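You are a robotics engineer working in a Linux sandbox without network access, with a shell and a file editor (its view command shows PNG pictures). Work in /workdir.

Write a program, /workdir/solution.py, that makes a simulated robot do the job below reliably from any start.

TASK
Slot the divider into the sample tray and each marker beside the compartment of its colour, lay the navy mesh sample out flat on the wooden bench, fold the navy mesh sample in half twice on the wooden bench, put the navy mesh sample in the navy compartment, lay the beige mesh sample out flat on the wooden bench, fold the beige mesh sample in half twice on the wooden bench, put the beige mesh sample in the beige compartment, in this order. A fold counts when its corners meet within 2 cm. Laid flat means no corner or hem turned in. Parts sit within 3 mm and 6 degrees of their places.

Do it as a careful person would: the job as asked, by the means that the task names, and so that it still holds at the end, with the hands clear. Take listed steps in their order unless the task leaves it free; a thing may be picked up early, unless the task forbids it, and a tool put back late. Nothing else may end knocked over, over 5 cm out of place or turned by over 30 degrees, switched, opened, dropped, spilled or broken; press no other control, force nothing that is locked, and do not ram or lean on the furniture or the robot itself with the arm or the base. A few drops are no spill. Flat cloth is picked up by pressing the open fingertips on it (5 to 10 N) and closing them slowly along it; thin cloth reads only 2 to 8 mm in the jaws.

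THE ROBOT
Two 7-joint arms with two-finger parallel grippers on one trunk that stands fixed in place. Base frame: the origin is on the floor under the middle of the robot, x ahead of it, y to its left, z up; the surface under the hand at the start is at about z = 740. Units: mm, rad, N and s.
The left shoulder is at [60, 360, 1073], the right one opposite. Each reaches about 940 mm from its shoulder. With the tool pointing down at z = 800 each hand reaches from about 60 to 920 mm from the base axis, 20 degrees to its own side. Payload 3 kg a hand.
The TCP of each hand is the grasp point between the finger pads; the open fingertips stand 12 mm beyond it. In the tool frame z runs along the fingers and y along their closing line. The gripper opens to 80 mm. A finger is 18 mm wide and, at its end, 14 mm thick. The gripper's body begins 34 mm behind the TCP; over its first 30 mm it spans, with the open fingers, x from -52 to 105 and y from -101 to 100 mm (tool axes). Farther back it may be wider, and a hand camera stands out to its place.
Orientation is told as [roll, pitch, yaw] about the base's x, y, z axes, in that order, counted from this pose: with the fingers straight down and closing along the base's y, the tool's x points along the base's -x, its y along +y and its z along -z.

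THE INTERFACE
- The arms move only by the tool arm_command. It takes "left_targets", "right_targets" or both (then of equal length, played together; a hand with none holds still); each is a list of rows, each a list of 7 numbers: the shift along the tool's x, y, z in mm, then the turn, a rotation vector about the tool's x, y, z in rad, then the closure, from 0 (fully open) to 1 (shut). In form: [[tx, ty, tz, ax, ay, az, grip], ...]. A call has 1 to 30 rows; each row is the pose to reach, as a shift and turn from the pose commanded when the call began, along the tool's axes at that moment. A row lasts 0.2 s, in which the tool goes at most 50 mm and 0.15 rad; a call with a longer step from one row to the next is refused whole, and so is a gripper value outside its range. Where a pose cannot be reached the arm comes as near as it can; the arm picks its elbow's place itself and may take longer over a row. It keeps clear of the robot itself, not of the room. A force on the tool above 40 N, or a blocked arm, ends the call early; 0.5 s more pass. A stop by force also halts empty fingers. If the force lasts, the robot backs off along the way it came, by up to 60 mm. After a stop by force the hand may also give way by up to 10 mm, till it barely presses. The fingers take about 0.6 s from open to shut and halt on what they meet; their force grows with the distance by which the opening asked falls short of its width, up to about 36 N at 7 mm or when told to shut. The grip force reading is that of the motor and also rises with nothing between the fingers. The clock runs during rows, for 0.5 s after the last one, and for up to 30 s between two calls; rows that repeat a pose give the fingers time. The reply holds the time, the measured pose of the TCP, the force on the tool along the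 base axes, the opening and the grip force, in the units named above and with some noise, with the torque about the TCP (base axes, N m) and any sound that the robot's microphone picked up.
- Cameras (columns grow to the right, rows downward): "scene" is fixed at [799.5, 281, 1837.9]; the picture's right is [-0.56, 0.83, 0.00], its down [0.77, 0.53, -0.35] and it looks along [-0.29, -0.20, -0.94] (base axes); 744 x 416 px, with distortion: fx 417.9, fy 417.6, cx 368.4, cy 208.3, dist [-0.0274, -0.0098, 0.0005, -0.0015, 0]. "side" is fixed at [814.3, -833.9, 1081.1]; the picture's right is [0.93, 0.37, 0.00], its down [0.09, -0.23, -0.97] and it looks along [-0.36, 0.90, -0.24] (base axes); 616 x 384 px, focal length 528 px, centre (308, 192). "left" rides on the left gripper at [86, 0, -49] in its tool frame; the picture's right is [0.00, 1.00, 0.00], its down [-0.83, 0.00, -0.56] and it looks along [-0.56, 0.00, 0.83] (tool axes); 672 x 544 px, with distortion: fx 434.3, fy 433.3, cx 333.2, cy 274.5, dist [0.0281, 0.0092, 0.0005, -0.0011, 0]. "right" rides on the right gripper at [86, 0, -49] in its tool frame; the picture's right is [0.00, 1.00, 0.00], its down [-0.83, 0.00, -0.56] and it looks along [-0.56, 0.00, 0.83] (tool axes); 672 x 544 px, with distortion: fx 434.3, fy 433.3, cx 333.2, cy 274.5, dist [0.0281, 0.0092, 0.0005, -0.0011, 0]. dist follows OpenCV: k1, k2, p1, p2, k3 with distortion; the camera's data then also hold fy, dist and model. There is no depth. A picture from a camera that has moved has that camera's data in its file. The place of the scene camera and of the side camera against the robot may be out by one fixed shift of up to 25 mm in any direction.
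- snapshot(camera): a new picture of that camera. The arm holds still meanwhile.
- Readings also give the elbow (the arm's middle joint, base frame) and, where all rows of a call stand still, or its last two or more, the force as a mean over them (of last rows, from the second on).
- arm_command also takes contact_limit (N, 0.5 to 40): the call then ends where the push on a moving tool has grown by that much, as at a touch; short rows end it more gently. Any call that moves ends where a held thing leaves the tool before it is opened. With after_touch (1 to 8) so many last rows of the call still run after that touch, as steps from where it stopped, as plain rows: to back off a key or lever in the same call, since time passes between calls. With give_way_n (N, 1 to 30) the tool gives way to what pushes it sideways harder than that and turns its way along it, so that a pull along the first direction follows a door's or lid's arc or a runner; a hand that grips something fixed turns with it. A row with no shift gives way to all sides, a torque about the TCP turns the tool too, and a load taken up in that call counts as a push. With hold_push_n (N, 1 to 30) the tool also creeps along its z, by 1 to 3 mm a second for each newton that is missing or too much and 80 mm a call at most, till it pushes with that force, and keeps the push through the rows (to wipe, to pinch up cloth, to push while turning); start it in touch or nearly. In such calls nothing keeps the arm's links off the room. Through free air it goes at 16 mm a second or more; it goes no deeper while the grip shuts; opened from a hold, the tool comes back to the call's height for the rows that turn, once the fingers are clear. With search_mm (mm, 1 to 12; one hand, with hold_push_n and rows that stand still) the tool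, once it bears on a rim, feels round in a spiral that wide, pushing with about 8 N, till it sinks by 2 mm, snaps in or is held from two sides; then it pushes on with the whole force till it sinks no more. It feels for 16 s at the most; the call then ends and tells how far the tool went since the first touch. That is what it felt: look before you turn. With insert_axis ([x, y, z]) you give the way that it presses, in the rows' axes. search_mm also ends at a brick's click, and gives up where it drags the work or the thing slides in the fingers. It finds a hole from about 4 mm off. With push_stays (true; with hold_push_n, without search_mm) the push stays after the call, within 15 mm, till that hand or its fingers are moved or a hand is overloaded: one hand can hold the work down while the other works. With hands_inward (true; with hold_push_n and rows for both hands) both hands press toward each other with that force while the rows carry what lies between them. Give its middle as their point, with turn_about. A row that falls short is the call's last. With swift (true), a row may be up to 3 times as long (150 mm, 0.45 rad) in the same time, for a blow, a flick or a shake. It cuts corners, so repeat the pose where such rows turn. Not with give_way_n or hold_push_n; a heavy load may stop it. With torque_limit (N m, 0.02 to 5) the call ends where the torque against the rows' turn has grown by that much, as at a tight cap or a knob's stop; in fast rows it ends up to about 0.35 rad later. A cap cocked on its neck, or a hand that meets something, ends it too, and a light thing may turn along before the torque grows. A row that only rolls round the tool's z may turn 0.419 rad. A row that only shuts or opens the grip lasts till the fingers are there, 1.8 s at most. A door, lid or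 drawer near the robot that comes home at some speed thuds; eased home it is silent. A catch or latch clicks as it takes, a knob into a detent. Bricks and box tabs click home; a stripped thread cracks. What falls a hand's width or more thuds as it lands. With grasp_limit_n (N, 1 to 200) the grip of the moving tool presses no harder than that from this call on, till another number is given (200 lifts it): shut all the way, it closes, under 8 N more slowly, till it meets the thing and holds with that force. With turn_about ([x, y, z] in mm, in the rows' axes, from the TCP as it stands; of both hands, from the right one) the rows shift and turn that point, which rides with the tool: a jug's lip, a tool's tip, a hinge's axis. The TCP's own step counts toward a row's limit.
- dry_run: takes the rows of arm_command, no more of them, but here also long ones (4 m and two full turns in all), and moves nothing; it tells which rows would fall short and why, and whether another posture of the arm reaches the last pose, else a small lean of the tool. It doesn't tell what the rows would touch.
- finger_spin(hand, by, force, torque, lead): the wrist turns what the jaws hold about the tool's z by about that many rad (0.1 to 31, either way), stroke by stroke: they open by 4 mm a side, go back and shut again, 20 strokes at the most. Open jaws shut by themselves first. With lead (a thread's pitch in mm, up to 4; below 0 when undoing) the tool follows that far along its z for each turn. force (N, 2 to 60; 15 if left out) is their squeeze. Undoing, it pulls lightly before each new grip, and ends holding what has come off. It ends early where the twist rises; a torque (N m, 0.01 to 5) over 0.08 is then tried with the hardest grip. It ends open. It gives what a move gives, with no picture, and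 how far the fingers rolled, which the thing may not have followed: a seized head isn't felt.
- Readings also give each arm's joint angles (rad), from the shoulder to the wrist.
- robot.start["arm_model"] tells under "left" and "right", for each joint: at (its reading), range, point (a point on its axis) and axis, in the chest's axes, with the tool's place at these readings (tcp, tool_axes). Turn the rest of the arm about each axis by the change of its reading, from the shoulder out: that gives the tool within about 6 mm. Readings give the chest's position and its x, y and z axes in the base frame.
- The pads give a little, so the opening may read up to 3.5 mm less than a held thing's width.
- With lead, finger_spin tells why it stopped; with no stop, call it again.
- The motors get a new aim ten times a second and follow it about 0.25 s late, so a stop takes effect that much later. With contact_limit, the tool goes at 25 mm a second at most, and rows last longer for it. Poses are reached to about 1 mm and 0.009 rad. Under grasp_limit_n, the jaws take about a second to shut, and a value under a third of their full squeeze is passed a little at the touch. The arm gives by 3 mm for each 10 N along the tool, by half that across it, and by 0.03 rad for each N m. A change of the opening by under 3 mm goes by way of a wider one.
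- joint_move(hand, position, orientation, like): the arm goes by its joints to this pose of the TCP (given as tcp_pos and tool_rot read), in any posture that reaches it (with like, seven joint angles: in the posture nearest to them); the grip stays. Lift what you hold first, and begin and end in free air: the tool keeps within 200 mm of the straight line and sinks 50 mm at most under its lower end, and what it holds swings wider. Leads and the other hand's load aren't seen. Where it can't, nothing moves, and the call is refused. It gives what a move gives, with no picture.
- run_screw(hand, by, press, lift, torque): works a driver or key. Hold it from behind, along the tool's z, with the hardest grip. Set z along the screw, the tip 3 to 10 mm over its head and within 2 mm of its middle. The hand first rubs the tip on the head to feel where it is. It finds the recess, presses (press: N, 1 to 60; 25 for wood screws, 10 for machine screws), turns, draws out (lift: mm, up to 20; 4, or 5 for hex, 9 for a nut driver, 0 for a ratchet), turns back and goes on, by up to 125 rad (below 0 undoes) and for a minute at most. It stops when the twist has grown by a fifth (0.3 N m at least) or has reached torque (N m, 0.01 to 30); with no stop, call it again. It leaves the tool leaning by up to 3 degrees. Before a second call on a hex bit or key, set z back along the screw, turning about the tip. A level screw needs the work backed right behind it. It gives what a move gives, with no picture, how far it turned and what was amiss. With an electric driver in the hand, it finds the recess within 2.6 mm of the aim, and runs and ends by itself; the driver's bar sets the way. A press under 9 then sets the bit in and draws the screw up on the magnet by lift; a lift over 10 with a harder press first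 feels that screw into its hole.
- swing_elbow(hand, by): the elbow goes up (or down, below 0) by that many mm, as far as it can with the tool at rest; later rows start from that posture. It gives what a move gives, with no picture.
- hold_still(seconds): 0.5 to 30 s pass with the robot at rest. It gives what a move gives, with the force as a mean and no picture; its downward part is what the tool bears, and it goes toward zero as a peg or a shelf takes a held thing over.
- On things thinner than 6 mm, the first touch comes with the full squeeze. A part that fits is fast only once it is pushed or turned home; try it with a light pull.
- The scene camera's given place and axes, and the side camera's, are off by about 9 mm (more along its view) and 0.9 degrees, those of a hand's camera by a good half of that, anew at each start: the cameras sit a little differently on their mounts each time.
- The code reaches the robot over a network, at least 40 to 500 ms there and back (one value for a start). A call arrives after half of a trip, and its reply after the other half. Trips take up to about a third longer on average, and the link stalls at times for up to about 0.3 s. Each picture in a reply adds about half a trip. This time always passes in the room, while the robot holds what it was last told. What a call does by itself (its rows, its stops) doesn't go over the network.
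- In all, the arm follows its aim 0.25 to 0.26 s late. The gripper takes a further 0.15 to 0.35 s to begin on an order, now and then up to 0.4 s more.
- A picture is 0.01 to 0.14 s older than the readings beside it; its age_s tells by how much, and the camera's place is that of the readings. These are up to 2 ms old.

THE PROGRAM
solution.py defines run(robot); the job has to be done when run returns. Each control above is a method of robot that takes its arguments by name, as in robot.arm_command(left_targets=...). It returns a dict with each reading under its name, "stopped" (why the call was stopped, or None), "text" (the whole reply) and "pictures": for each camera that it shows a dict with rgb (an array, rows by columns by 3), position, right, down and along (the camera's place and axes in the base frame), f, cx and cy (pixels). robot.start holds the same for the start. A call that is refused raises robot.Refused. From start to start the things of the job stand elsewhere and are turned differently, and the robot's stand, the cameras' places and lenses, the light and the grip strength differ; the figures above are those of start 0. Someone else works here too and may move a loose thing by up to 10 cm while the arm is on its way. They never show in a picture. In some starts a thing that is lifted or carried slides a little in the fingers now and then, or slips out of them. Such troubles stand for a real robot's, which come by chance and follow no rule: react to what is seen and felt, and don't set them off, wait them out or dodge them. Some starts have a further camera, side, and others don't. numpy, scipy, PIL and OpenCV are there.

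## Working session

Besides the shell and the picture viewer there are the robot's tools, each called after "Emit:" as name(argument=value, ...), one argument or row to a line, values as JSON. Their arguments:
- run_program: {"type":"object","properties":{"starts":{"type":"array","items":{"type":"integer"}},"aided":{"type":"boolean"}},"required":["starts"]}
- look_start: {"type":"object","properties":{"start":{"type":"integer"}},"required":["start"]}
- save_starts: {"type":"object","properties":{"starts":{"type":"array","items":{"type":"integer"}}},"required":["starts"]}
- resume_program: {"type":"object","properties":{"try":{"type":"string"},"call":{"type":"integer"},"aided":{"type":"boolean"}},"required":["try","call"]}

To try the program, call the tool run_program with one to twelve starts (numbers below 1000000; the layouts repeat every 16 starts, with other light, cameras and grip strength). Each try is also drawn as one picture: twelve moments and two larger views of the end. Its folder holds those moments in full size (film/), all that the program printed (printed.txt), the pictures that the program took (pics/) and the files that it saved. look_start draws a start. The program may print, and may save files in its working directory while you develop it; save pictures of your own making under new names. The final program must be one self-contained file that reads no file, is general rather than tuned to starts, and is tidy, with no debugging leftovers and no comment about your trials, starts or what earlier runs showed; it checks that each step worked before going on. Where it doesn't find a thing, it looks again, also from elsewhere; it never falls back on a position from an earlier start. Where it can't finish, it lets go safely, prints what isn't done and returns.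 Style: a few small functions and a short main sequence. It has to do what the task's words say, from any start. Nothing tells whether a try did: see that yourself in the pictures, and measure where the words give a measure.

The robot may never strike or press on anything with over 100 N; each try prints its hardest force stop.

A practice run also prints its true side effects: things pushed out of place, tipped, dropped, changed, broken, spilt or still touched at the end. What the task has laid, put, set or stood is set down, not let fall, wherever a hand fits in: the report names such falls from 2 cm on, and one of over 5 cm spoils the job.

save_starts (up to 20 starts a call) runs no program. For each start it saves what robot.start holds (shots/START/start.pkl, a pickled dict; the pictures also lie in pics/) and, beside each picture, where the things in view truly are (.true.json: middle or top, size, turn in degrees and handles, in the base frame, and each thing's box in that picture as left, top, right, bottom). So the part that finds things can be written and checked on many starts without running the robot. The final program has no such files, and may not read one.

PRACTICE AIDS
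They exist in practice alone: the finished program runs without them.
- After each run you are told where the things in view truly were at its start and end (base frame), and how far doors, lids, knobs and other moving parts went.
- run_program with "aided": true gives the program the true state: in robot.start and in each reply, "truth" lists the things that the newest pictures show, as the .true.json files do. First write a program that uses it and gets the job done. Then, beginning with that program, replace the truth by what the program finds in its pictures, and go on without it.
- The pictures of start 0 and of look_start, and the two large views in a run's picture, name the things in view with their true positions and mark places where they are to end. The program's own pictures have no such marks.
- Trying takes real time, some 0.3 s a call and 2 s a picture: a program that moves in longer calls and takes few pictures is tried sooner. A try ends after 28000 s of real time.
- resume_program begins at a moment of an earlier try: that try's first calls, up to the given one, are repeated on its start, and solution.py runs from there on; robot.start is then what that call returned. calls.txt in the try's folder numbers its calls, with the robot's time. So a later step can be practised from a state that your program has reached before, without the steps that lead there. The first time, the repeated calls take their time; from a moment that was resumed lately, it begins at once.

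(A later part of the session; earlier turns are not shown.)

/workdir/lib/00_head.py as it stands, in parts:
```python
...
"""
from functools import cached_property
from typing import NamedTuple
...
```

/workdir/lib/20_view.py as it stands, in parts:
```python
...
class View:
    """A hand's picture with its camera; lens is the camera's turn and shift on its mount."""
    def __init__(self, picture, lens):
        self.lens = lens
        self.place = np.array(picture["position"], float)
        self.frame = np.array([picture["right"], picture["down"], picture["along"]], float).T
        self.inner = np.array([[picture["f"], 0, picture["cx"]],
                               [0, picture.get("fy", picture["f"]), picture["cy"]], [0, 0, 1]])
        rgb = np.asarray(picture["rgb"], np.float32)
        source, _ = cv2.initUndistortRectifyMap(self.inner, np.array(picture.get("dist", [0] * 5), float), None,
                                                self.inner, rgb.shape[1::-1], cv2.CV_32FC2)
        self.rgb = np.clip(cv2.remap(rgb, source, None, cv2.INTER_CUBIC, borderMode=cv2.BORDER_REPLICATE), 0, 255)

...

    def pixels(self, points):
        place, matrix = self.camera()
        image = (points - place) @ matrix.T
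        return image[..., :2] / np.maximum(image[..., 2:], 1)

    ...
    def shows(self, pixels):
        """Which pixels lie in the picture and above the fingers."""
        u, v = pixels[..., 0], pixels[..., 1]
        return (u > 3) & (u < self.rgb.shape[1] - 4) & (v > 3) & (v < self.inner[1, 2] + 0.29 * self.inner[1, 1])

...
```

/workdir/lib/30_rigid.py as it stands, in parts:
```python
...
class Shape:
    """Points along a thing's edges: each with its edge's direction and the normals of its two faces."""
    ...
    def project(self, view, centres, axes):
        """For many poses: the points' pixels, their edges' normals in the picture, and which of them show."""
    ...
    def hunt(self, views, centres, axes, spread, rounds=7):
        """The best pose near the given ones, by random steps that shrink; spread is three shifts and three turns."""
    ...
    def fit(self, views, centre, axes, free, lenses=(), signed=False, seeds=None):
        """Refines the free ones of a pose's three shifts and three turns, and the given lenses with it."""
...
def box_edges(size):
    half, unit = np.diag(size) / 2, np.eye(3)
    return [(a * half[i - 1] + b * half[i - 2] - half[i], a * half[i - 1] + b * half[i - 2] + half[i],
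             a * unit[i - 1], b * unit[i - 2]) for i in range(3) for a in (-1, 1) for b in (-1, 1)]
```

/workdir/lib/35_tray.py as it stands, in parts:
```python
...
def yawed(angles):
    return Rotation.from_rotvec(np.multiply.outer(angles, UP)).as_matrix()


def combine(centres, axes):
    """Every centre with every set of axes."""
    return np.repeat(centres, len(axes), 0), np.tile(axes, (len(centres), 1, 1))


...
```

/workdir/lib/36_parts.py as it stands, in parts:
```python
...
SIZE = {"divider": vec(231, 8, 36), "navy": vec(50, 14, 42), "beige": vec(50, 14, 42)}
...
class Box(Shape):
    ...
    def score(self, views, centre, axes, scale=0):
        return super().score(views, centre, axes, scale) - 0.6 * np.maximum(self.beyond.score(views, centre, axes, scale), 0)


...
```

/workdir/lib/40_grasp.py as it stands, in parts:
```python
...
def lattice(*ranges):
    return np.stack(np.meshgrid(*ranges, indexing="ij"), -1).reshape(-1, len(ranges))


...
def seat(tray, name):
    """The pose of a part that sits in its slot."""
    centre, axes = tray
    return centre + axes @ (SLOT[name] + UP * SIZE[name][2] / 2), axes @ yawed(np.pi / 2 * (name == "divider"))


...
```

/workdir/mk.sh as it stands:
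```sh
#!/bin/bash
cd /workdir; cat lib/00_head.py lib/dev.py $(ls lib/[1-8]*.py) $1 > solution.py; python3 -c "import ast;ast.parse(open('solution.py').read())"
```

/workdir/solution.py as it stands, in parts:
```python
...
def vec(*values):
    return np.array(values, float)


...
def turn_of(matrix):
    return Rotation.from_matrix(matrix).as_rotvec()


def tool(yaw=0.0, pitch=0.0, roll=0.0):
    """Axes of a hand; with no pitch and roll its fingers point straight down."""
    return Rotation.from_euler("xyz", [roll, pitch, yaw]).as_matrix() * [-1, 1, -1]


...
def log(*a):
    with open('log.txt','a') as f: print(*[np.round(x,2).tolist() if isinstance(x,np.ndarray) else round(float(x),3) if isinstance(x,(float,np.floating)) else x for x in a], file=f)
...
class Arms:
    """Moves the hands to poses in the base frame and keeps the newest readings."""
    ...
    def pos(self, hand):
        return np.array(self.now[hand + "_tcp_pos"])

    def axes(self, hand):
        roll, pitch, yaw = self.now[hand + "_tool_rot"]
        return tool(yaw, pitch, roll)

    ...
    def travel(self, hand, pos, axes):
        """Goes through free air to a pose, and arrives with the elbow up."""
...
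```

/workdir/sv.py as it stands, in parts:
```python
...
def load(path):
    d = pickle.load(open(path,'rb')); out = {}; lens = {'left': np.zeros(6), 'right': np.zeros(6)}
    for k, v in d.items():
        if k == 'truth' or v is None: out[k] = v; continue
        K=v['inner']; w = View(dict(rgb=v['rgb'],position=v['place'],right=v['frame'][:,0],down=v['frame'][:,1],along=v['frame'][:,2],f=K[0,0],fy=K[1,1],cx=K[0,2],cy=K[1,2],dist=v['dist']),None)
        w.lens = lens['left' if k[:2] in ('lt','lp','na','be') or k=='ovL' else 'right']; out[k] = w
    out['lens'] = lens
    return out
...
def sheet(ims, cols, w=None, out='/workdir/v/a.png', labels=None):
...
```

Emit:
run_program(
  starts=[0,4,6,9,12,13],
  aided=true,
)

```text
start 0: the program ran to its end; ended at 148 s after 87 calls; force stops 1, the hardest at 40 N; side effects: none; picture: runs/025_start0/film.png
truly, at the start (base frame, mm): tray divider middle [813.0, 50.0, 767.0], turned -90.0 degrees; navy marker middle [784.0, -104.0, 752.0], turned -119.0 degrees; beige marker middle [712.0, 119.0, 766.0], turned -161.0 degrees; navy mesh sample middle [456.0, 407.0, 756.0]; wooden bench top [723.0, -160.0, 740.0], turned -90.0 degrees; navy compartment top [503.0, -269.0, 746.0], turned -90.0 degrees; beige mesh sample middle [768.0, 385.0, 757.0]; beige compartment top [703.0, -269.0, 746.0], turned -90.0 degrees; sample tray middle [603.0, -300.0, 755.0], turned -90.0 degrees; divider rest middle [783.0, 50.0, 749.0], turned -90.0 degrees
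truly, at the end (base frame, mm): tray divider middle [807.0, -38.0, 764.0], turned -110.0 degrees; navy marker middle [784.0, -104.0, 752.0], turned -121.0 degrees; beige marker middle [705.0, -421.0, 791.0], turned -179.0 degrees; navy mesh sample middle [456.0, 407.0, 756.0]; wooden bench top [723.0, -160.0, 740.0], turned -90.0 degrees; navy compartment top [504.0, -268.0, 746.0], turned -90.0 degrees; beige mesh sample middle [768.0, 385.0, 757.0]; beige compartment top [704.0, -268.0, 746.0], turned -90.0 degrees; sample tray middle [604.0, -299.0, 755.0], turned -90.0 degrees

start 4: the program ran to its end; ended at 206 s after 117 calls; force stops 1, the hardest at 40 N; side effects: none; picture: runs/025_start4/film.png
truly, at the start (base frame, mm): tray divider middle [813.0, 0.0, 767.0], turned -90.0 degrees; navy marker middle [742.0, -107.0, 770.0], turned -40.0 degrees; beige marker middle [674.0, 43.0, 761.0], turned 44.0 degrees; navy mesh sample middle [456.0, 357.0, 756.0]; wooden bench top [723.0, -210.0, 740.0], turned -90.0 degrees; navy compartment top [503.0, -319.0, 746.0], turned -90.0 degrees; beige mesh sample middle [779.0, 360.0, 756.0]; beige compartment top [703.0, -319.0, 746.0], turned -90.0 degrees; sample tray middle [603.0, -350.0, 755.0], turned -90.0 degrees; divider rest middle [783.0, 0.0, 749.0], turned -90.0 degrees
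truly, at the end (base frame, mm): tray divider middle [604.0, -319.0, 764.0], turned -90.0 degrees; navy marker middle [501.0, -467.0, 791.0], turned 180.0 degrees; beige marker middle [703.0, -468.0, 791.0], turned 0.0 degrees; navy mesh sample middle [456.0, 357.0, 756.0]; wooden bench top [723.0, -210.0, 740.0], turned -90.0 degrees; navy compartment top [504.0, -319.0, 746.0], turned -90.0 degrees; beige mesh sample middle [779.0, 360.0, 756.0]; beige compartment top [704.0, -319.0, 746.0], turned -90.0 degrees; sample tray middle [604.0, -350.0, 755.0], turned -90.0 degrees

start 6: the program ran to its end; ended at 195 s after 120 calls; force stops 0; side effects: none; picture: runs/025_start6/film.png
truly, at the start (base frame, mm): tray divider middle [763.0, -200.0, 767.0], turned -90.0 degrees; navy marker middle [624.0, -290.0, 761.0], turned 51.0 degrees; beige marker middle [718.0, -128.0, 770.0], turned 152.0 degrees; navy mesh sample middle [406.0, 157.0, 756.0]; wooden bench top [673.0, -410.0, 740.0], turned -90.0 degrees; navy compartment top [453.0, -519.0, 746.0], turned -90.0 degrees; beige mesh sample middle [755.0, 159.0, 756.0]; beige compartment top [653.0, -519.0, 746.0], turned -90.0 degrees; sample tray middle [553.0, -550.0, 755.0], turned -90.0 degrees; divider rest middle [733.0, -200.0, 749.0], turned -90.0 degrees
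truly, at the end (base frame, mm): tray divider middle [557.0, -521.0, 764.0], turned -91.0 degrees; navy marker middle [455.0, -669.0, 791.0], turned 0.0 degrees; beige marker middle [652.0, -671.0, 791.0], turned -1.0 degrees; navy mesh sample middle [406.0, 157.0, 756.0]; wooden bench top [673.0, -410.0, 740.0], turned -90.0 degrees; navy compartment top [457.0, -520.0, 746.0], turned -91.0 degrees; beige mesh sample middle [755.0, 159.0, 756.0]; beige compartment top [657.0, -522.0, 746.0], turned -91.0 degrees; sample tray middle [556.0, -552.0, 755.0], turned -91.0 degrees

start 9: the program ran to its end; ended at 191 s after 120 calls; force stops 0; side effects: none; picture: runs/025_start9/film.png
truly, at the start (base frame, mm): tray divider middle [820.0, -66.0, 767.0], turned -92.0 degrees; navy marker middle [777.0, -88.0, 770.0], turned -153.0 degrees; beige marker middle [731.0, -18.0, 768.0], turned -178.0 degrees; navy mesh sample middle [456.0, 307.0, 756.0]; wooden bench top [723.0, -260.0, 740.0], turned -90.0 degrees; navy compartment top [503.0, -369.0, 746.0], turned -90.0 degrees; beige mesh sample middle [757.0, 314.0, 756.0]; beige compartment top [703.0, -369.0, 746.0], turned -90.0 degrees; sample tray middle [603.0, -400.0, 755.0], turned -90.0 degrees; divider rest middle [790.0, -65.0, 749.0], turned -92.0 degrees
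truly, at the end (base frame, mm): tray divider middle [603.0, -368.0, 764.0], turned -90.0 degrees; navy marker middle [505.0, -521.0, 791.0], turned -180.0 degrees; beige marker middle [704.0, -520.0, 791.0], turned 180.0 degrees; navy mesh sample middle [456.0, 307.0, 756.0]; wooden bench top [723.0, -260.0, 740.0], turned -90.0 degrees; navy compartment top [503.0, -369.0, 746.0], turned -90.0 degrees; beige mesh sample middle [757.0, 314.0, 756.0]; beige compartment top [703.0, -369.0, 746.0], turned -90.0 degrees; sample tray middle [603.0, -400.0, 755.0], turned -90.0 degrees

start 12: the program ran to its end; ended at 161 s after 87 calls; force stops 0; side effects: none; picture: runs/025_start12/film.png
truly, at the start (base frame, mm): tray divider middle [865.0, -23.0, 767.0], turned -94.0 degrees; navy marker middle [814.0, -89.0, 770.0], turned 162.0 degrees; beige marker middle [769.0, 72.0, 765.0], turned 142.0 degrees; navy mesh sample middle [506.0, 357.0, 756.0]; wooden bench top [773.0, -210.0, 740.0], turned -90.0 degrees; navy compartment top [553.0, -319.0, 746.0], turned -90.0 degrees; beige mesh sample middle [851.0, 387.0, 756.0]; beige compartment top [753.0, -319.0, 746.0], turned -90.0 degrees; sample tray middle [653.0, -350.0, 755.0], turned -90.0 degrees; divider rest middle [835.0, -21.0, 749.0], turned -94.0 degrees
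truly, at the end (base frame, mm): tray divider middle [865.0, -23.0, 767.0], turned -94.0 degrees; navy marker middle [554.0, -468.0, 791.0], turned -1.0 degrees; beige marker middle [752.0, -468.0, 791.0], turned 1.0 degrees; navy mesh sample middle [506.0, 357.0, 756.0]; wooden bench top [773.0, -210.0, 740.0], turned -90.0 degrees; navy compartment top [553.0, -319.0, 746.0], turned -90.0 degrees; beige mesh sample middle [851.0, 387.0, 756.0]; beige compartment top [753.0, -319.0, 746.0], turned -90.0 degrees; sample tray middle [653.0, -350.0, 755.0], turned -90.0 degrees

start 13: the program ran to its end; ended at 223 s after 120 calls; force stops 0; side effects: none; picture: runs/025_start13/film.png
truly, at the start (base frame, mm): tray divider middle [820.0, -67.0, 767.0], turned -91.0 degrees; navy marker middle [730.0, -165.0, 768.0], turned 20.0 degrees; beige marker middle [656.0, 20.0, 761.0], turned 140.0 degrees; navy mesh sample middle [456.0, 306.0, 756.0]; wooden bench top [723.0, -260.0, 740.0], turned -90.0 degrees; navy compartment top [503.0, -369.0, 746.0], turned -90.0 degrees; beige mesh sample middle [774.0, 330.0, 756.0]; beige compartment top [703.0, -369.0, 746.0], turned -90.0 degrees; sample tray middle [603.0, -400.0, 755.0], turned -90.0 degrees; divider rest middle [790.0, -66.0, 749.0], turned -91.0 degrees
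truly, at the end (base frame, mm): tray divider middle [602.0, -369.0, 764.0], turned -89.0 degrees; navy marker middle [504.0, -519.0, 791.0], turned -2.0 degrees; beige marker middle [705.0, -518.0, 791.0], turned -1.0 degrees; navy mesh sample middle [456.0, 306.0, 756.0]; wooden bench top [723.0, -260.0, 740.0], turned -90.0 degrees; navy compartment top [502.0, -370.0, 746.0], turned -89.0 degrees; beige mesh sample middle [774.0, 330.0, 756.0]; beige compartment top [702.0, -368.0, 746.0], turned -89.0 degrees; sample tray middle [602.0, -400.0, 755.0], turned -89.0 degrees
```

```bash
cd /workdir; sed -n '/== divider/,$p' runs/025_start4/log.txt | grep -v "snap" | cut -c1-420 | head -64
```

```text
== divider [1.14, 1.3, -1.64]
[-45.0, 0.0, 9.0] 30.981 0.0
  #23 joint 7s t=40  r [814.7, -43.6, 920.0] f[-0.1, -1.0, 0.1] w80.2
  #24 arm_c 2s t=42  r [816.1, -43.3, 845.1] f[0.7, 0.3, 1.2] w80.2
  #25 arm_c 1s t=43  r [812.2, -43.7, 833.1] f[-0.3, 0.2, 0.3] w80.2
  #26 arm_c 1s t=44  r [815.1, -44.4, 834.5] f[0.1, 0.8, 1.1] w80.2
  #27 arm_c 1s t=45  r [814.6, -43.6, 834.2] f[-0.5, 0.0, 0.2] w80.2
  #28 arm_c 1s t=46  r [813.9, -44.1, 834.5] f[-0.2, -0.5, 0.2] w80.2
  #29 arm_c 2s t=47  r [814.6, -43.9, 834.2] f[-0.1, 0.1, -0.4] w80.2
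  #31 arm_c 1s t=49  r [809.8, -43.8, 799.4] f[-0.3, 0.0, -0.6] w30.5
  #32 arm_c 2s t=50  r [813.6, -44.2, 773.8] f[0.0, -1.0, -0.4] w30.5
  #33 arm_c 2s t=52  r [813.7, -44.4, 773.8] f[1.0, 0.2, 0.1] w7.8
  #34 arm_c 3s t=53  r [814.2, -43.8, 803.2] f[-0.1, -0.6, 0.3] w7.8
  #35 arm_c 2s t=54  r [813.5, -44.4, 838.6] f[0.3, 1.4, -2.4] w7.8
  #36 arm_c 2s t=56  r [813.4, -42.9, 921.1] f[0.0, -0.1, -1.4] w7.8
  #37 joint 6s t=59  r [603.4, -363.2, 920.2] f[0.1, -0.6, -0.6] w7.6
  #38 arm_c 2s t=60  r [603.7, -362.6, 830.9] f[-0.8, -0.6, -0.1] w7.6
  #39 arm_c 1s t=61  r [603.8, -363.0, 801.0] f[0.1, 0.3, -0.6] w7.6
  #40 arm_c 2s t=62  r [602.7, -363.4, 800.7] f[-0.5, -0.8, 0.6] w7.6
  #41 arm_c 2s t=63  r [603.2, -362.2, 801.7] f[-0.5, 0.7, -0.2] w7.6
  #42 arm_c 2s t=64  r [603.7, -363.1, 801.4] f[0.0, -0.9, 0.0] w7.6
  #43 arm_c 2s t=66  r [602.2, -362.3, 800.4] f[0.2, -0.5, -0.3] w7.6
T {'name': 'tray divider', 'centre': [602.0, -318.0, 794.0], 'size': [231.0, 8.0, 36.0], 'yaw': -90.0, 'tilt': 0, 'foot_top_z': [776.0, 812.0]}
  #45 arm_c 2s t=67  r [603.6, -363.2, 797.0] f[-0.2, 0.5, -1.0] w7.6
  #46 arm_c 2s t=68  r [603.6, -363.0, 796.9] f[-0.6, -1.1, -0.5] w7.6
  #47 arm_c 2s t=69  r [603.3, -362.0, 798.0] f[0.4, 0.1, -0.9] w7.6
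  #48 arm_c 2s t=70  r [603.0, -363.7, 796.7] f[0.6, -0.1, 0.5] w7.6
  #49 arm_c 2s t=71  r [602.9, -363.7, 797.6] f[0.9, -0.2, -0.4] w7.6
  #50 arm_c 39s t=90  r [603.3, -364.3, 769.5] f[-2.1, -1.2, 8.5] w7.6 3.6, -366.7, 1300.5] right joints allow a turn about the tool's z of: [4.363, -2.793] the right tool went since the first touch: [0.2, -0.7, -0.8] chest position: [-0.1, 0.1, 1072.8] chest axes: [[1.0, 0.0, 0.0003], [0.0, 1.0, -0.0001], [-0.0003, 0.0001, 1.0]]
left to go [0.0, -1.41, -1.64]
  #52 arm_c 3s t=92  r [603.3, -364.2, 769.6] f[-0.2, 0.4, -0.5] w30.9
  #53 arm_c 1s t=94  r [601.8, -363.7, 824.4] f[0.3, 0.9, -0.2] w30.9
T [604.0, -319.0, 764.0] -90.0 0 [603.0, -350.0, 755.0]
== navy [-1.79, 1.24, -1.91]
[0.0, 0.0, 18.5] 30.0 0.0
  #55 arm_c 2s t=95  r [603.1, -364.1, 920.6] f[0.7, -0.3, -0.3] w30.9
  #56 joint 5s t=100  r [741.9, -106.2, 920.3] f[0.4, -0.1, -0.1] w30.9
  #57 arm_c 1s t=100  r [741.2, -105.6, 856.3] f[0.7, -0.3, -0.9] w30.9
  #58 arm_c 2s t=102  r [743.5, -105.6, 846.4] f[0.1, -0.1, -0.4] w30.9
  #59 arm_c 1s t=103  r [742.0, -106.2, 846.3] f[0.3, 0.1, 0.3] w30.9
  #61 arm_c 2s t=104  r [742.0, -106.3, 812.0] f[-1.0, 0.1, 0.6] w30.9
  #62 arm_c 2s t=106  r [742.6, -106.0, 787.5] f[-0.3, 0.0, -0.4] w30.9
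  #63 arm_c 3s t=108  r [741.9, -106.6, 787.5] f[-1.0, -0.3, 0.2] w13.4
  #64 arm_c 3s t=109  r [742.9, -105.9, 818.0] f[0.7, -0.4, -0.3] w13.4
  #65 arm_c 3s t=111  r [744.1, -105.8, 849.7] f[0.5, 0.2, -0.6] w13.4
  #66 arm_c 3s t=113  r [742.8, -106.5, 920.7] f[0.5, 0.1, -1.2] w13.4
  #67 joint 14s t=120  r [503.6, -468.4, 920.2] f[-0.5, 0.1, 0.1] w13.4
  #68 arm_c 3s t=121  r [503.5, -468.5, 843.2] f[-1.7, 0.3, -1.2] w13.4
  #69 arm_c 2s t=122  r [503.5, -469.0, 814.5] f[-0.6, 0.5, 0.4] w13.4
  #70 arm_c 2s t=123  r [502.7, -469.6, 813.2] f[-0.4, 0.5, -0.4] w13.4
  #71 arm_c 2s t=124  r [502.6, -468.4, 813.0] f[0.1, 0.1, -0.7] w13.4
  #72 arm_c 2s t=125  r [504.3, -468.9, 814.1] f[0.1, -0.6, -0.2] w13.4
  #73 arm_c 2s t=126  r [502.5, -468.5, 813.8] f[0.1, 0.4, 0.0] w13.4
T {'name': 'navy marker', 'centre': [500.0, -469.0, 796.0], 'size': [50.0, 14.0, 42.0], 'yaw': 180.0, 'tilt': 1, 'foot_top_z': [775.0, 818.0]}
  #75 arm_c 2s t=128  r [502.9, -469.9, 809.7] f[0.1, -0.2, -0.1] w13.4
  #76 arm_c 2s t=129  r [503.5, -468.3, 809.7] f[-0.3, 0.4, -0.2] w13.4
  #77 arm_c 2s t=130  r [503.5, -468.3, 809.6] f[-1.4, 0.1, -0.5] w13.4
  #78 arm_c 2s t=131  r [503.1, -469.7, 808.6] f[-0.1, 1.5, 0.9] w13.4
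  #79 arm_c 2s t=132  r [503.6, -468.3, 809.3] f[0.7, 0.2, -0.4] w13.4
  #80 arm_c 34s t=149  r [503.4, -467.2, 808.2] f[-1.8, -0.5, 7.0] w13.4 3.3, -389.8, 1350.7] right joints allow a turn about the tool's z of: [6.283, -1.047] the right tool went since the first touch: [-0.5, 1.2, -0.2] chest position: [-0.1, 0.1, 1072.8] chest axes: [[1.0, 0.0, 0.0002], [0.0, 1.0, -0.0001], [-0.0002, 0.0001, 1.0]]
left to go [0.09, 1.69, 24.56]
  #82 arm_c 2s t=151  r [503.2, -467.2, 808.2] f[-0.4, 0.6, -0.6] w30.4
  #83 arm_c 1s t=152  r [503.5, -465.1, 864.4] f[-0.3, -0.2, -0.3] w30.4
T [501.0, -467.0, 791.0] 180.0 0 [603.0, -350.0, 755.0]
```

```bash
cd /workdir && grep -n -i "force\|block" runs/025_start4/log.txt | cut -c1-200 | head -5; grep -n -i -B3 -A3 "force\|block" runs/025_start0/log.txt | cut -c1-200 | head -12; sed -n '/== divider/,$p' runs/025_start0/log.txt | cut -c1-140 | sed -n '1,2p;9,18p'; grep -h -A1 "went since" runs/025_start{6,9,13}/log.txt | grep -v "^--" | sed 's/ w[0-9].*went since/ went/; s/chest pos.*//' | head -20; head -30 runs/025_start4/calls.txt | tail -12 | cut -c1-200
```

```text
123:  #106 arm_c 2s t=180 stopped in row 2 (right hand): the force on the tool passed  r [704.6, -470.4, 812.0] f[-0.2, -0.3, 4.0] w13.5
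55-  #47 arm_c 1s t=75  r [603.3, -315.0, 796.3] f[0.2, 0.0, 0.2] w0.2
56-  #48 arm_c 1s t=77  r [602.8, -315.2, 796.3] f[-0.1, 0.6, 1.1] w0.2
57-  #49 arm_c 1s t=78  r [602.5, -314.6, 796.3] f[1.1, -0.3, -0.3] w0.2
58:  #50 arm_c 9s t=84 stopped in row 5 (right hand): the force on the tool passed  r [602.9, -311.3, 760.2] f[-0.3, 0.5, -0.1] w14.2 es: [[1.0, 0.0, 0.0001], [0.0, 1.0, 0.0], [-0.0001, 0.0, 1.0]] sto
59-left to go [0.17, 3.34, -10.16]
60-  #51 snap right
61-  #52 arm_c 2s t=86  r [603.9, -312.3, 759.8] f[0.1, -0.3, 0.3] w30.9
== divider [1.22, -0.37, -3.55]
[-45.0, 0.0, 9.0] 30.981 -0.191
  #29 arm_c 1s t=51  r [813.9, 4.6, 832.4] f[0.7, 0.3, -0.2] w80.1
  #30 snap right
  #31 arm_c 2s t=53  r [811.1, -0.9, 797.4] f[0.3, 0.1, 0.1] w31.5
  #32 arm_c 2s t=55  r [814.0, 5.6, 773.1] f[0.7, 0.5, 0.8] w31.5
  #33 arm_c 3s t=57  r [814.0, 5.4, 773.0] f[-0.1, 0.0, 0.3] w7.5
  #34 arm_c 3s t=58  r [813.3, 5.3, 802.3] f[0.6, 0.2, -0.1] w7.5
  #35 arm_c 2s t=60  r [814.8, 6.1, 838.0] f[0.2, 0.0, -0.4] w7.5
  #36 arm_c 2s t=61  r [814.4, 5.7, 918.8] f[-0.5, 0.4, -0.4] w0.2
  #37 joint 2s t=62 stopped (right hand): the held thing left the tool; the comm r [814.8, 4.8, 919.6] f[0.4, -0.3, 0.7] w0.2
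  #38 arm_c 3s t=65  r [603.8, -314.1, 830.4] f[-0.1, -0.3, 0.0] w0.2
  #83 arm_c 32s t=133  r [454.8, -669.4, 813.1] f[-2.2, 1.6, 8.0] went the first touch: [1.1, 0.4, 0.0] 
left to go [2.02, 0.52, 26.91]
  #116 arm_c 36s t=192  r [652.6, -671.0, 810.2] f[-3.0, -1.2, 9.1] went the first touch: [-0.9, -0.4, -0.2] 
left to go [-0.18, -1.34, 24.01]
  #83 arm_c 34s t=132  r [505.8, -520.5, 810.8] f[-2.6, 1.3, 9.2] went the first touch: [1.0, 0.2, -0.7] 
left to go [1.22, -0.22, 26.04]
  #116 arm_c 39s t=188  r [704.4, -519.3, 809.5] f[-3.2, -1.7, 10.2] went the first touch: [-0.4, -0.2, -0.8] 
left to go [-0.18, 0.49, 24.74]
  #50 arm_c 37s t=96  r [602.0, -414.0, 769.9] f[2.9, 4.4, 6.7] went the first touch: [-1.4, -0.9, -0.3] 
left to go [-1.76, -1.0, -1.55]
  #83 arm_c 32s t=153  r [503.3, -518.7, 807.0] f[-1.3, -2.7, 9.9] went the first touch: [-0.7, 0.6, -0.2] 
left to go [-0.47, 0.31, 23.05]
  #116 arm_c 22s t=219  r [704.9, -518.6, 807.4] f[-1.0, -1.4, 7.3] went the first touch: [0.7, 0.5, 0.0] 
left to go [1.13, 0.39, 23.45]
19 27.0 s snapshot
20 30.6 s joint_move
21 31.8 s hold_still
22 31.9 s snapshot
23 40.3 s joint_move
24 41.6 s arm_command
25 42.7 s arm_command
26 43.7 s arm_command
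27 44.8 s arm_command
28 45.9 s arm_command
29 47.1 s arm_command
30 47.3 s snapshot
```

```bash
cd /workdir && cat > kv.py <<'E'
exec(open('/workdir/sv.py').read())
def kv(p):
    v=pickle.load(open(p,'rb')); K=v['inner']
    return View(dict(rgb=v['rgb'],position=v['place'],right=v['frame'][:,0],down=v['frame'][:,1],along=v['frame'][:,2],f=K[0,0],fy=K[1,1],cx=K[0,2],cy=K[1,2]),v['lens'])
E
python3 - <<'E'
exec(open('/workdir/kv.py').read())
F=['025_start0/divider_pre','025_start4/divider_over','025_start0/divider_over','025_start4/navy_pre','025_start4/navy_over','025_start6/beige_over']
sheet([kv('/workdir/runs/'+f+'.pkl').rgb for f in F],3,560,labels=F)
E
```

```text
(no output)
```

View /workdir/v/a.png

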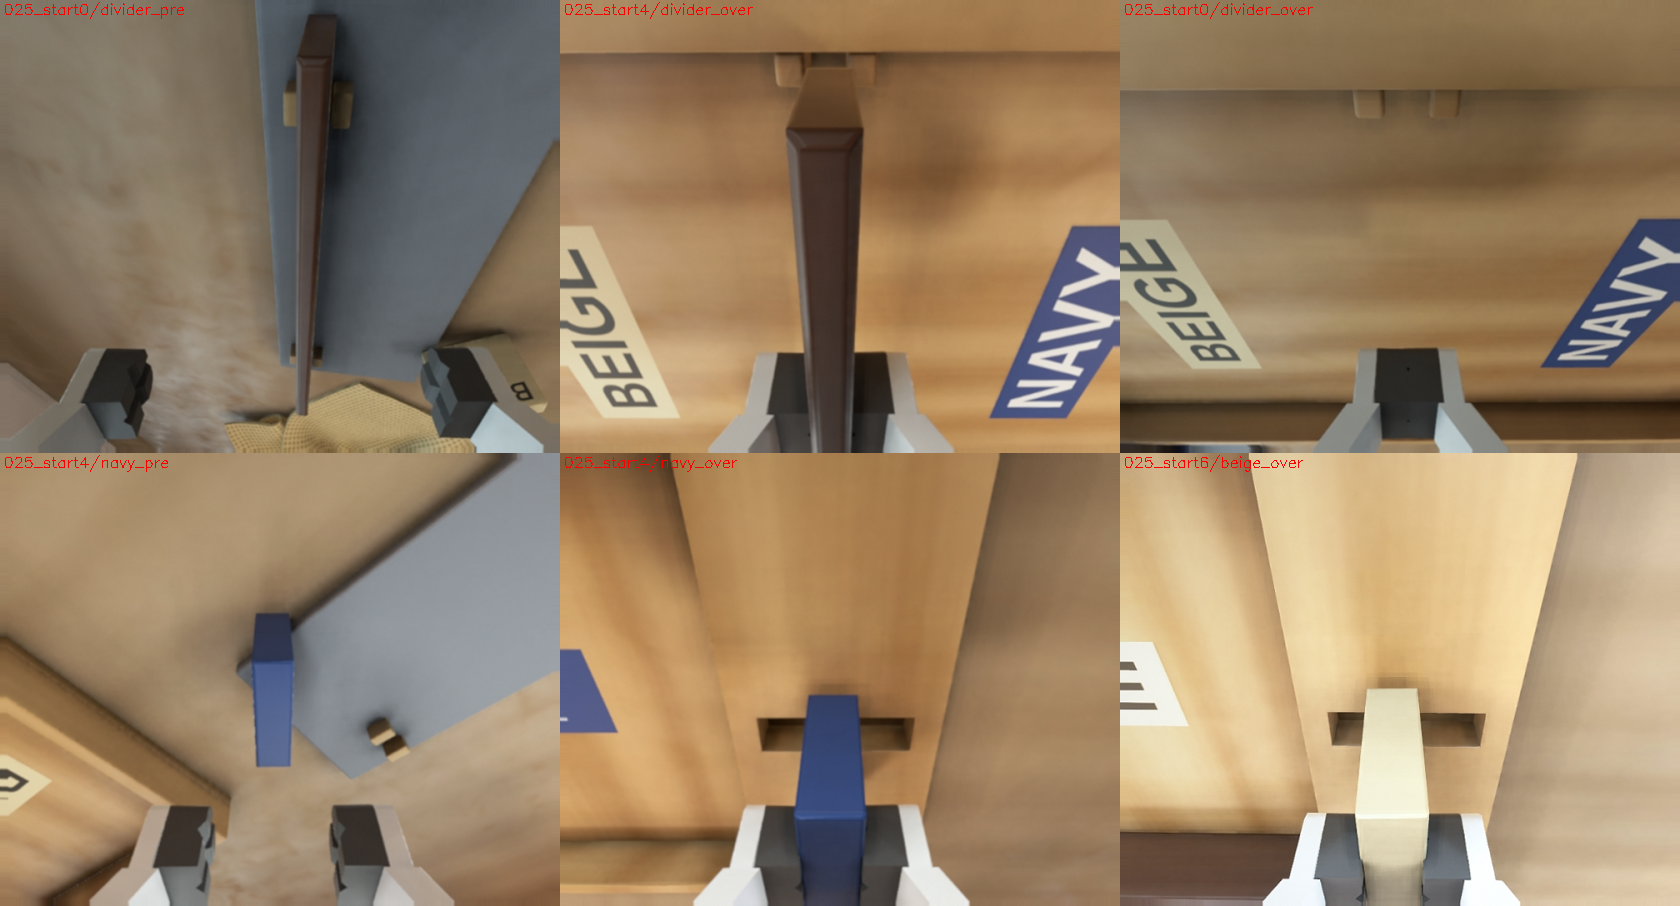

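```bash
cd /workdir && python3 - <<'E'
exec(open('/workdir/kv.py').read())
import glob
F=sorted(glob.glob('runs/025_start0/film/*')); print(F)
for f in sorted(glob.glob('runs/025_start0/truth*'))[-1:]:
    print(pickle.load(open(f,'rb'))['tray divider'])
ims=[cv2.imread(f)[...,::-1] for f in F[-3:]]
sheet(ims,3,620)
E
cat runs/025_start0/printed.txt | head
```

```text
['runs/025_start0/film/00_0s.png', 'runs/025_start0/film/01_14s.png', 'runs/025_start0/film/02_26s.png', 'runs/025_start0/film/03_34s.png', 'runs/025_start0/film/04_49s.png', 'runs/025_start0/film/05_61s.png', 'runs/025_start0/film/06_73s.png', 'runs/025_start0/film/07_90s.png', 'runs/025_start0/film/08_102s.png', 'runs/025_start0/film/09_108s.png', 'runs/025_start0/film/10_121s.png', 'runs/025_start0/film/11_148s.png']
{'name': 'tray divider', 'centre': [807.0, -38.0, 764.0], 'size': [231.0, 8.0, 36.0], 'yaw': -110.0, 'tilt': 92, 'foot_top_z': [749.0, 779.0]}
```

View /workdir/v/a.png

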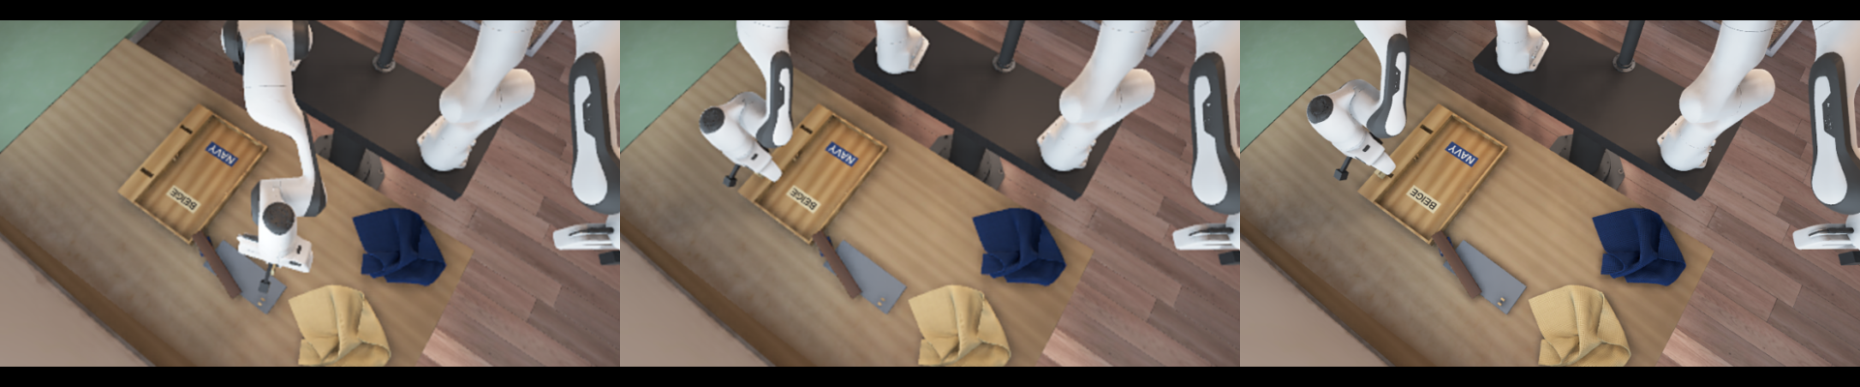

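```bash
cd /workdir
cat > exp/p1.py <<'E'
def run(robot):
    a = Arms(robot); a.travel('right', vec(600,-450,830), tool(1.57))
    p0, R0 = a.pos('right'), a.axes('right'); c = np.zeros(6)
    def go(d, rows=2, **kw):
        d = vec(*d, 0,0,0)[:6]; c[:] += d
        a.now = robot.arm_command(right_targets=[[*d.tolist(), 0.5]]*rows, **kw)
        m = np.r_[R0.T@(a.pos('right')-p0), 1000*turn_of(R0.T@a.axes('right'))]
        log(d[:3], d[3:]*1000, rows, 'err', (m-c*[1,1,1,1000,1000,1000]).round(1))
    for i in range(3): go([0,0,0])
    for i in range(4): go([0.3,0,0])
    for i in range(3): go([0.6,0,0])
    for i in range(3): go([0,-1,0])
    for i in range(2): go([0,0,3])
    for i in range(3): go([0,0,0,0,0,0.002])
    for i in range(3): go([0,0,0,0,0,0.005])
    for i in range(3): go([0,0,-5],8)
    for i in range(2): go([0,0,0],8)
    for i in range(3): go([0,0,5],2,contact_limit=5)
    for i in range(3): go([0,0,-20],2)
E
./mk.sh exp/p1.py
```

```text
(no output)
```

Emit:
run_program(
  starts=[4],
  aided=true,
)

```text
start 4: the program ran to its end; ended at 46 s after 34 calls; force stops 0; side effects: none; picture: runs/026_start4/film.png
truly, at the start (base frame, mm): tray divider middle [813.0, 0.0, 767.0], turned -90.0 degrees; navy marker middle [742.0, -107.0, 770.0], turned -40.0 degrees; beige marker middle [674.0, 43.0, 761.0], turned 44.0 degrees; navy mesh sample middle [456.0, 357.0, 756.0]; wooden bench top [723.0, -210.0, 740.0], turned -90.0 degrees; navy compartment top [503.0, -319.0, 746.0], turned -90.0 degrees; beige mesh sample middle [779.0, 360.0, 756.0]; beige compartment top [703.0, -319.0, 746.0], turned -90.0 degrees; sample tray middle [603.0, -350.0, 755.0], turned -90.0 degrees; divider rest middle [783.0,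 0.0, 749.0], turned -90.0 degrees
truly, at the end (base frame, mm): tray divider middle [813.0, 0.0, 767.0], turned -90.0 degrees; navy marker middle [742.0, -107.0, 770.0], turned -40.0 degrees; beige marker middle [674.0, 43.0, 761.0], turned 44.0 degrees; navy mesh sample middle [456.0, 357.0, 756.0]; wooden bench top [723.0, -210.0, 740.0], turned -90.0 degrees; navy compartment top [503.0, -319.0, 746.0], turned -90.0 degrees; beige mesh sample middle [779.0, 360.0, 756.0]; beige compartment top [703.0, -319.0, 746.0], turned -90.0 degrees; sample tray middle [603.0, -350.0, 755.0], turned -90.0 degrees
```

```bash
cd /workdir && cat runs/026*/log.txt | sed 's/\.0\b//g'
```

```text
[0, 0, 0] [0, 0, 0] 2 err [-0.2, 0.1, -0.2, 2, -0, -0]
[0, 0, 0] [0, 0, 0] 2 err [-0.2, 0.1, -0.2, 2, -0, -0]
[0, 0, 0] [0, 0, 0] 2 err [-0.2, 0.1, -0.2, 2, -0, -0]
[0.3, 0, 0] [0, 0, 0] 2 err [1.2, 0.2, -1.2, 2, -0, -0]
[0.3, 0, 0] [0, 0, 0] 2 err [2.3, 0.7, -0.9, 2, -0, -0]
[0.3, 0, 0] [0, 0, 0] 2 err [1.9, 0.7, -1, 2, -0, -0]
[0.3, 0, 0] [0, 0, 0] 2 err [1.6, 0.7, -1, 2, -0, -0]
[0.6, 0, 0] [0, 0, 0] 2 err [1.7, 1.7, -0.8, 2, -0, -0]
[0.6, 0, 0] [0, 0, 0] 2 err [2, 1.6, -0.9, 2, -0, 2]
[0.6, 0, 0] [0, 0, 0] 2 err [1.2, 1.6, -0.8, 2, -0, -0]
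[0, -1, 0] [0, 0, 0] 2 err [2.3, 2.4, -0.9, 2, -0, -0]
[0, -1, 0] [0, 0, 0] 2 err [1.6, 2.4, -1.9, 2, -0, -0]
[0, -1, 0] [0, 0, 0] 2 err [2.1, 2.2, -0.7, 2, -0, -0]
[0, 0, 3] [0, 0, 0] 2 err [1.8, 1.4, -1, 2, -0, -0]
[0, 0, 3] [0, 0, 0] 2 err [2.1, 1.7, -0.9, 2, -0, -0]
[0, 0, 0] [0, 0, 2] 2 err [2, 1.8, -0.8, 2, -0, -2]
[0, 0, 0] [0, 0, 2] 2 err [1.1, 0.7, -0.9, 2, -0, -4]
[0, 0, 0] [0, 0, 2] 2 err [1.2, 0.8, -0.9, 2, -0, -6]
[0, 0, 0] [0, 0, 5] 2 err [1.2, 0.8, -1, 2, -0, -2]
[0, 0, 0] [0, 0, 5] 2 err [1.2, 0.8, -1, 2, -0, 2]
[0, 0, 0] [0, 0, 5] 2 err [1.2, 0.8, -1, 2, -0, -3]
[0, 0, -5] [0, 0, 0] 8 err [0.6, 1.1, -0.4, 2, -0, -3]
[0, 0, -5] [0, 0, 0] 8 err [1.1, 1.3, -0.8, 2, -0, -3]
[0, 0, -5] [0, 0, 0] 8 err [1.7, 1.1, -1.1, 2, -0, -3]
[0, 0, 0] [0, 0, 0] 8 err [1.7, 1.1, -1.1, 2, -0, -3]
[0, 0, 0] [0, 0, 0] 8 err [1.7, 1.1, -1.1, 2, -0, -3]
[0, 0, 5] [0, 0, 0] 2 err [1.8, 1.1, -1.2, 2, -0, -3]
[0, 0, 5] [0, 0, 0] 2 err [1.4, 1.7, -0.9, 2, -0, -3]
[0, 0, 5] [0, 0, 0] 2 err [1.2, 1.4, -1.2, 2, -0, -3]
[0, 0, -20] [0, 0, 0] 2 err [-0.1, 1.5, -1, 2, -0, -3]
[0, 0, -20] [0, 0, 0] 2 err [0.9, 1, -2, 2, -0, -3]
[0, 0, -20] [0, 0, 0] 2 err [1.3, 2, -1.7, 2, -0, -3]
```

```bash
cd /workdir && python3 - <<'E'
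s=open('/workdir/lib/20_view.py').read()
s=s.replace('''        rgb = np.asarray(picture["rgb"], np.float32)
''','''        self.lowest = self.inner[1, 2] + 0.29 * self.inner[1, 1]
        rgb = np.asarray(picture["rgb"], np.float32)
''')
s=s.replace("(v < self.inner[1, 2] + 0.29 * self.inner[1, 1])","(v < self.lowest)")
s=s.replace('''    def pixels(self, points):''','''    def between_fingers(self, pos, axes):
        """The whole picture, with its camera told in the frame of the hand at that pose."""
        view = copy(self)
        view.place, view.frame, view.lowest = (self.place - pos) @ axes, axes.T @ self.frame, len(self.rgb) - 4
        return view

    def pixels(self, points):''')
open('/workdir/lib/20_view.py','w').write(s)
s=open('/workdir/lib/00_head.py').read()
s=s.replace("from functools","from copy import copy\nfrom functools")
open('/workdir/lib/00_head.py','w').write(s)
s=open('/workdir/lib/40_grasp.py').read()
s=s.replace('axes @ yawed(np.pi / 2 * (name == "divider"))','axes @ yawed(np.pi / 2)')
open('/workdir/lib/40_grasp.py','w').write(s)
E
cat >> lib/36_parts.py <<'E'


def part_in_hand(view, name, centre, axes):
    """A held part's pose in the tool frame, as the hand's camera shows it; it may have slid between the pads."""
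    shape = Shape(box_edges(SIZE[name]), 2)
    slides = lattice(np.arange(-12, 12.1, 1.5), [0], np.arange(-6, 12.1, 1.5))
    turns = Rotation.from_rotvec(lattice([0], np.arange(-0.3, 0.31, 0.05), [0])).as_matrix()
    centres, frames = combine(slides, turns)
    centres, frames = centres + frames @ centre, frames @ axes
    order = np.argsort(np.linalg.norm(centres - centre, axis=1) / 600 - shape.score([view], centres, frames))[:4]
    pose = shape.hunt([view], centres[order], frames[order], [0.7, 0.7, 0.7, 0.005, 0.01, 0.005], 4)
    return shape.fit([view], *pose, [0, 1, 2, 4]), shape.score([view], *pose)
E
cat > t8.py <<'E'
exec(open('/workdir/kv.py').read())
import re,time
ims=[]
for f in sorted(glob.glob('runs/025*/*_over.pkl')):
    v=kv(f); g,pos,ax,tray=pickle.load(open(f.replace('_over','_g'),'rb')); n=g['name']
    c0,a0=-g['frame'].T@g['point'],g['frame'].T; w=v.between_fingers(pos,ax); t=time.time()
    (c,a),sc=part_in_hand(w,n,c0,a0)
    T=[eval(l[2:]) for l in open(f.rsplit('/',1)[0]+'/log.txt') if l.startswith('T {') and n in l][0]
    print(f[9:-9],round(float(sc),2),(c-c0).round(1),np.degrees(turn_of(a@a0.T)).round(1),'truth',((vec(*T['centre'])-pos)@ax-c0).round(1),T['tilt'],round(time.time()-t,1))
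    S=Shape(box_edges(SIZE[n]),1); px,_,_,seen=S.project(w,c[None],a[None]); im=v.rgb.copy()
    for p in px[0][seen[0]]: cv2.circle(im,tuple(int(round(x)) for x in p),1,(0,255,0),-1)
    ims.append(im[:,230:440])
sheet(ims,8,200)
E
python3 t8.py
```

```text
start0/beige 0.59 [-1.7  0.9  6.7] [-0.3 14.4  0.1] truth [ 2.  -0.2 -0.5] 3 0.1
start0/divider 0.08 [-0.2 -1.1 -3.5] [ 0.1  2.  -0.3] truth [-220.8 -204.9   70.8] 92 0.2
start12/beige 0.76 [-2.  -1.1 -0.5] [-0.1 -0.8  0.3] truth [-1.2 -0.2 -2.3] 0 0.1
start12/navy 0.89 [-2.7 -0.7  1. ] [-0.3  0.1 -0.6] truth [-1.1 -0.2 -2.5] 1 0.1
start13/beige 0.66 [-2.1 -1.1  1.6] [-0.8  1.9 -0.2] truth [ 0.3  0.6 -1.6] 1 0.1
start13/divider 0.69 [14.4  0.2 22.5] [-0.2 14.6 -0.3] truth [ 0.3 -0.2 -3.1] 0 0.1
start13/navy 0.62 [-1.9 -1.2  0.4] [-0.2  0.2 -0.5] truth [ 0.2 -0.5 -2.2] 1 0.1
start4/beige 0.45 [-10.5  -0.   12.9] [ 0.2  2.1 -0.5] truth [-1.7 -0.4  2.5] 0 0.1
start4/divider 0.67 [15.7 -0.3 23.1] [ 0.1 15.7  0.5] truth [ 0.7  0.3 -2.5] 0 0.1
start4/navy 0.81 [-6.3 -1.1  3.1] [-1.   1.1 -0.4] truth [-2.5  0.5 -0.7] 1 0.1
start6/beige 0.72 [-2.8  0.9  1. ] [ 0.8  2.2 -0.3] truth [-0.2 -0.7  0.6] 1 0.1
start6/divider 0.67 [15.7  0.1 23.8] [ 0.3 17.1  1.1] truth [-2.   0.1 -2.3] 0 0.1
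start6/navy 0.91 [-1.2  0.9  2.3] [-0.1 -1.2 -0.2] truth [0.5 0.  3.8] 0 0.1
start9/beige 0.83 [0.8 0.4 1.2] [-0.1 -0.2 -0. ] truth [-0.5  0.2  0.9] 1 0.1
start9/divider 0.73 [ 3.9 -1.3 26.9] [-0.5 13.6  0.6] truth [-0.6 -0.1 -0.4] 0 0.1
start9/navy 0.9 [-1.5  0.4  4.2] [-0.2 -0.1 -0.1] truth [-0.7 -0.1  2.5] 0 0.1
```

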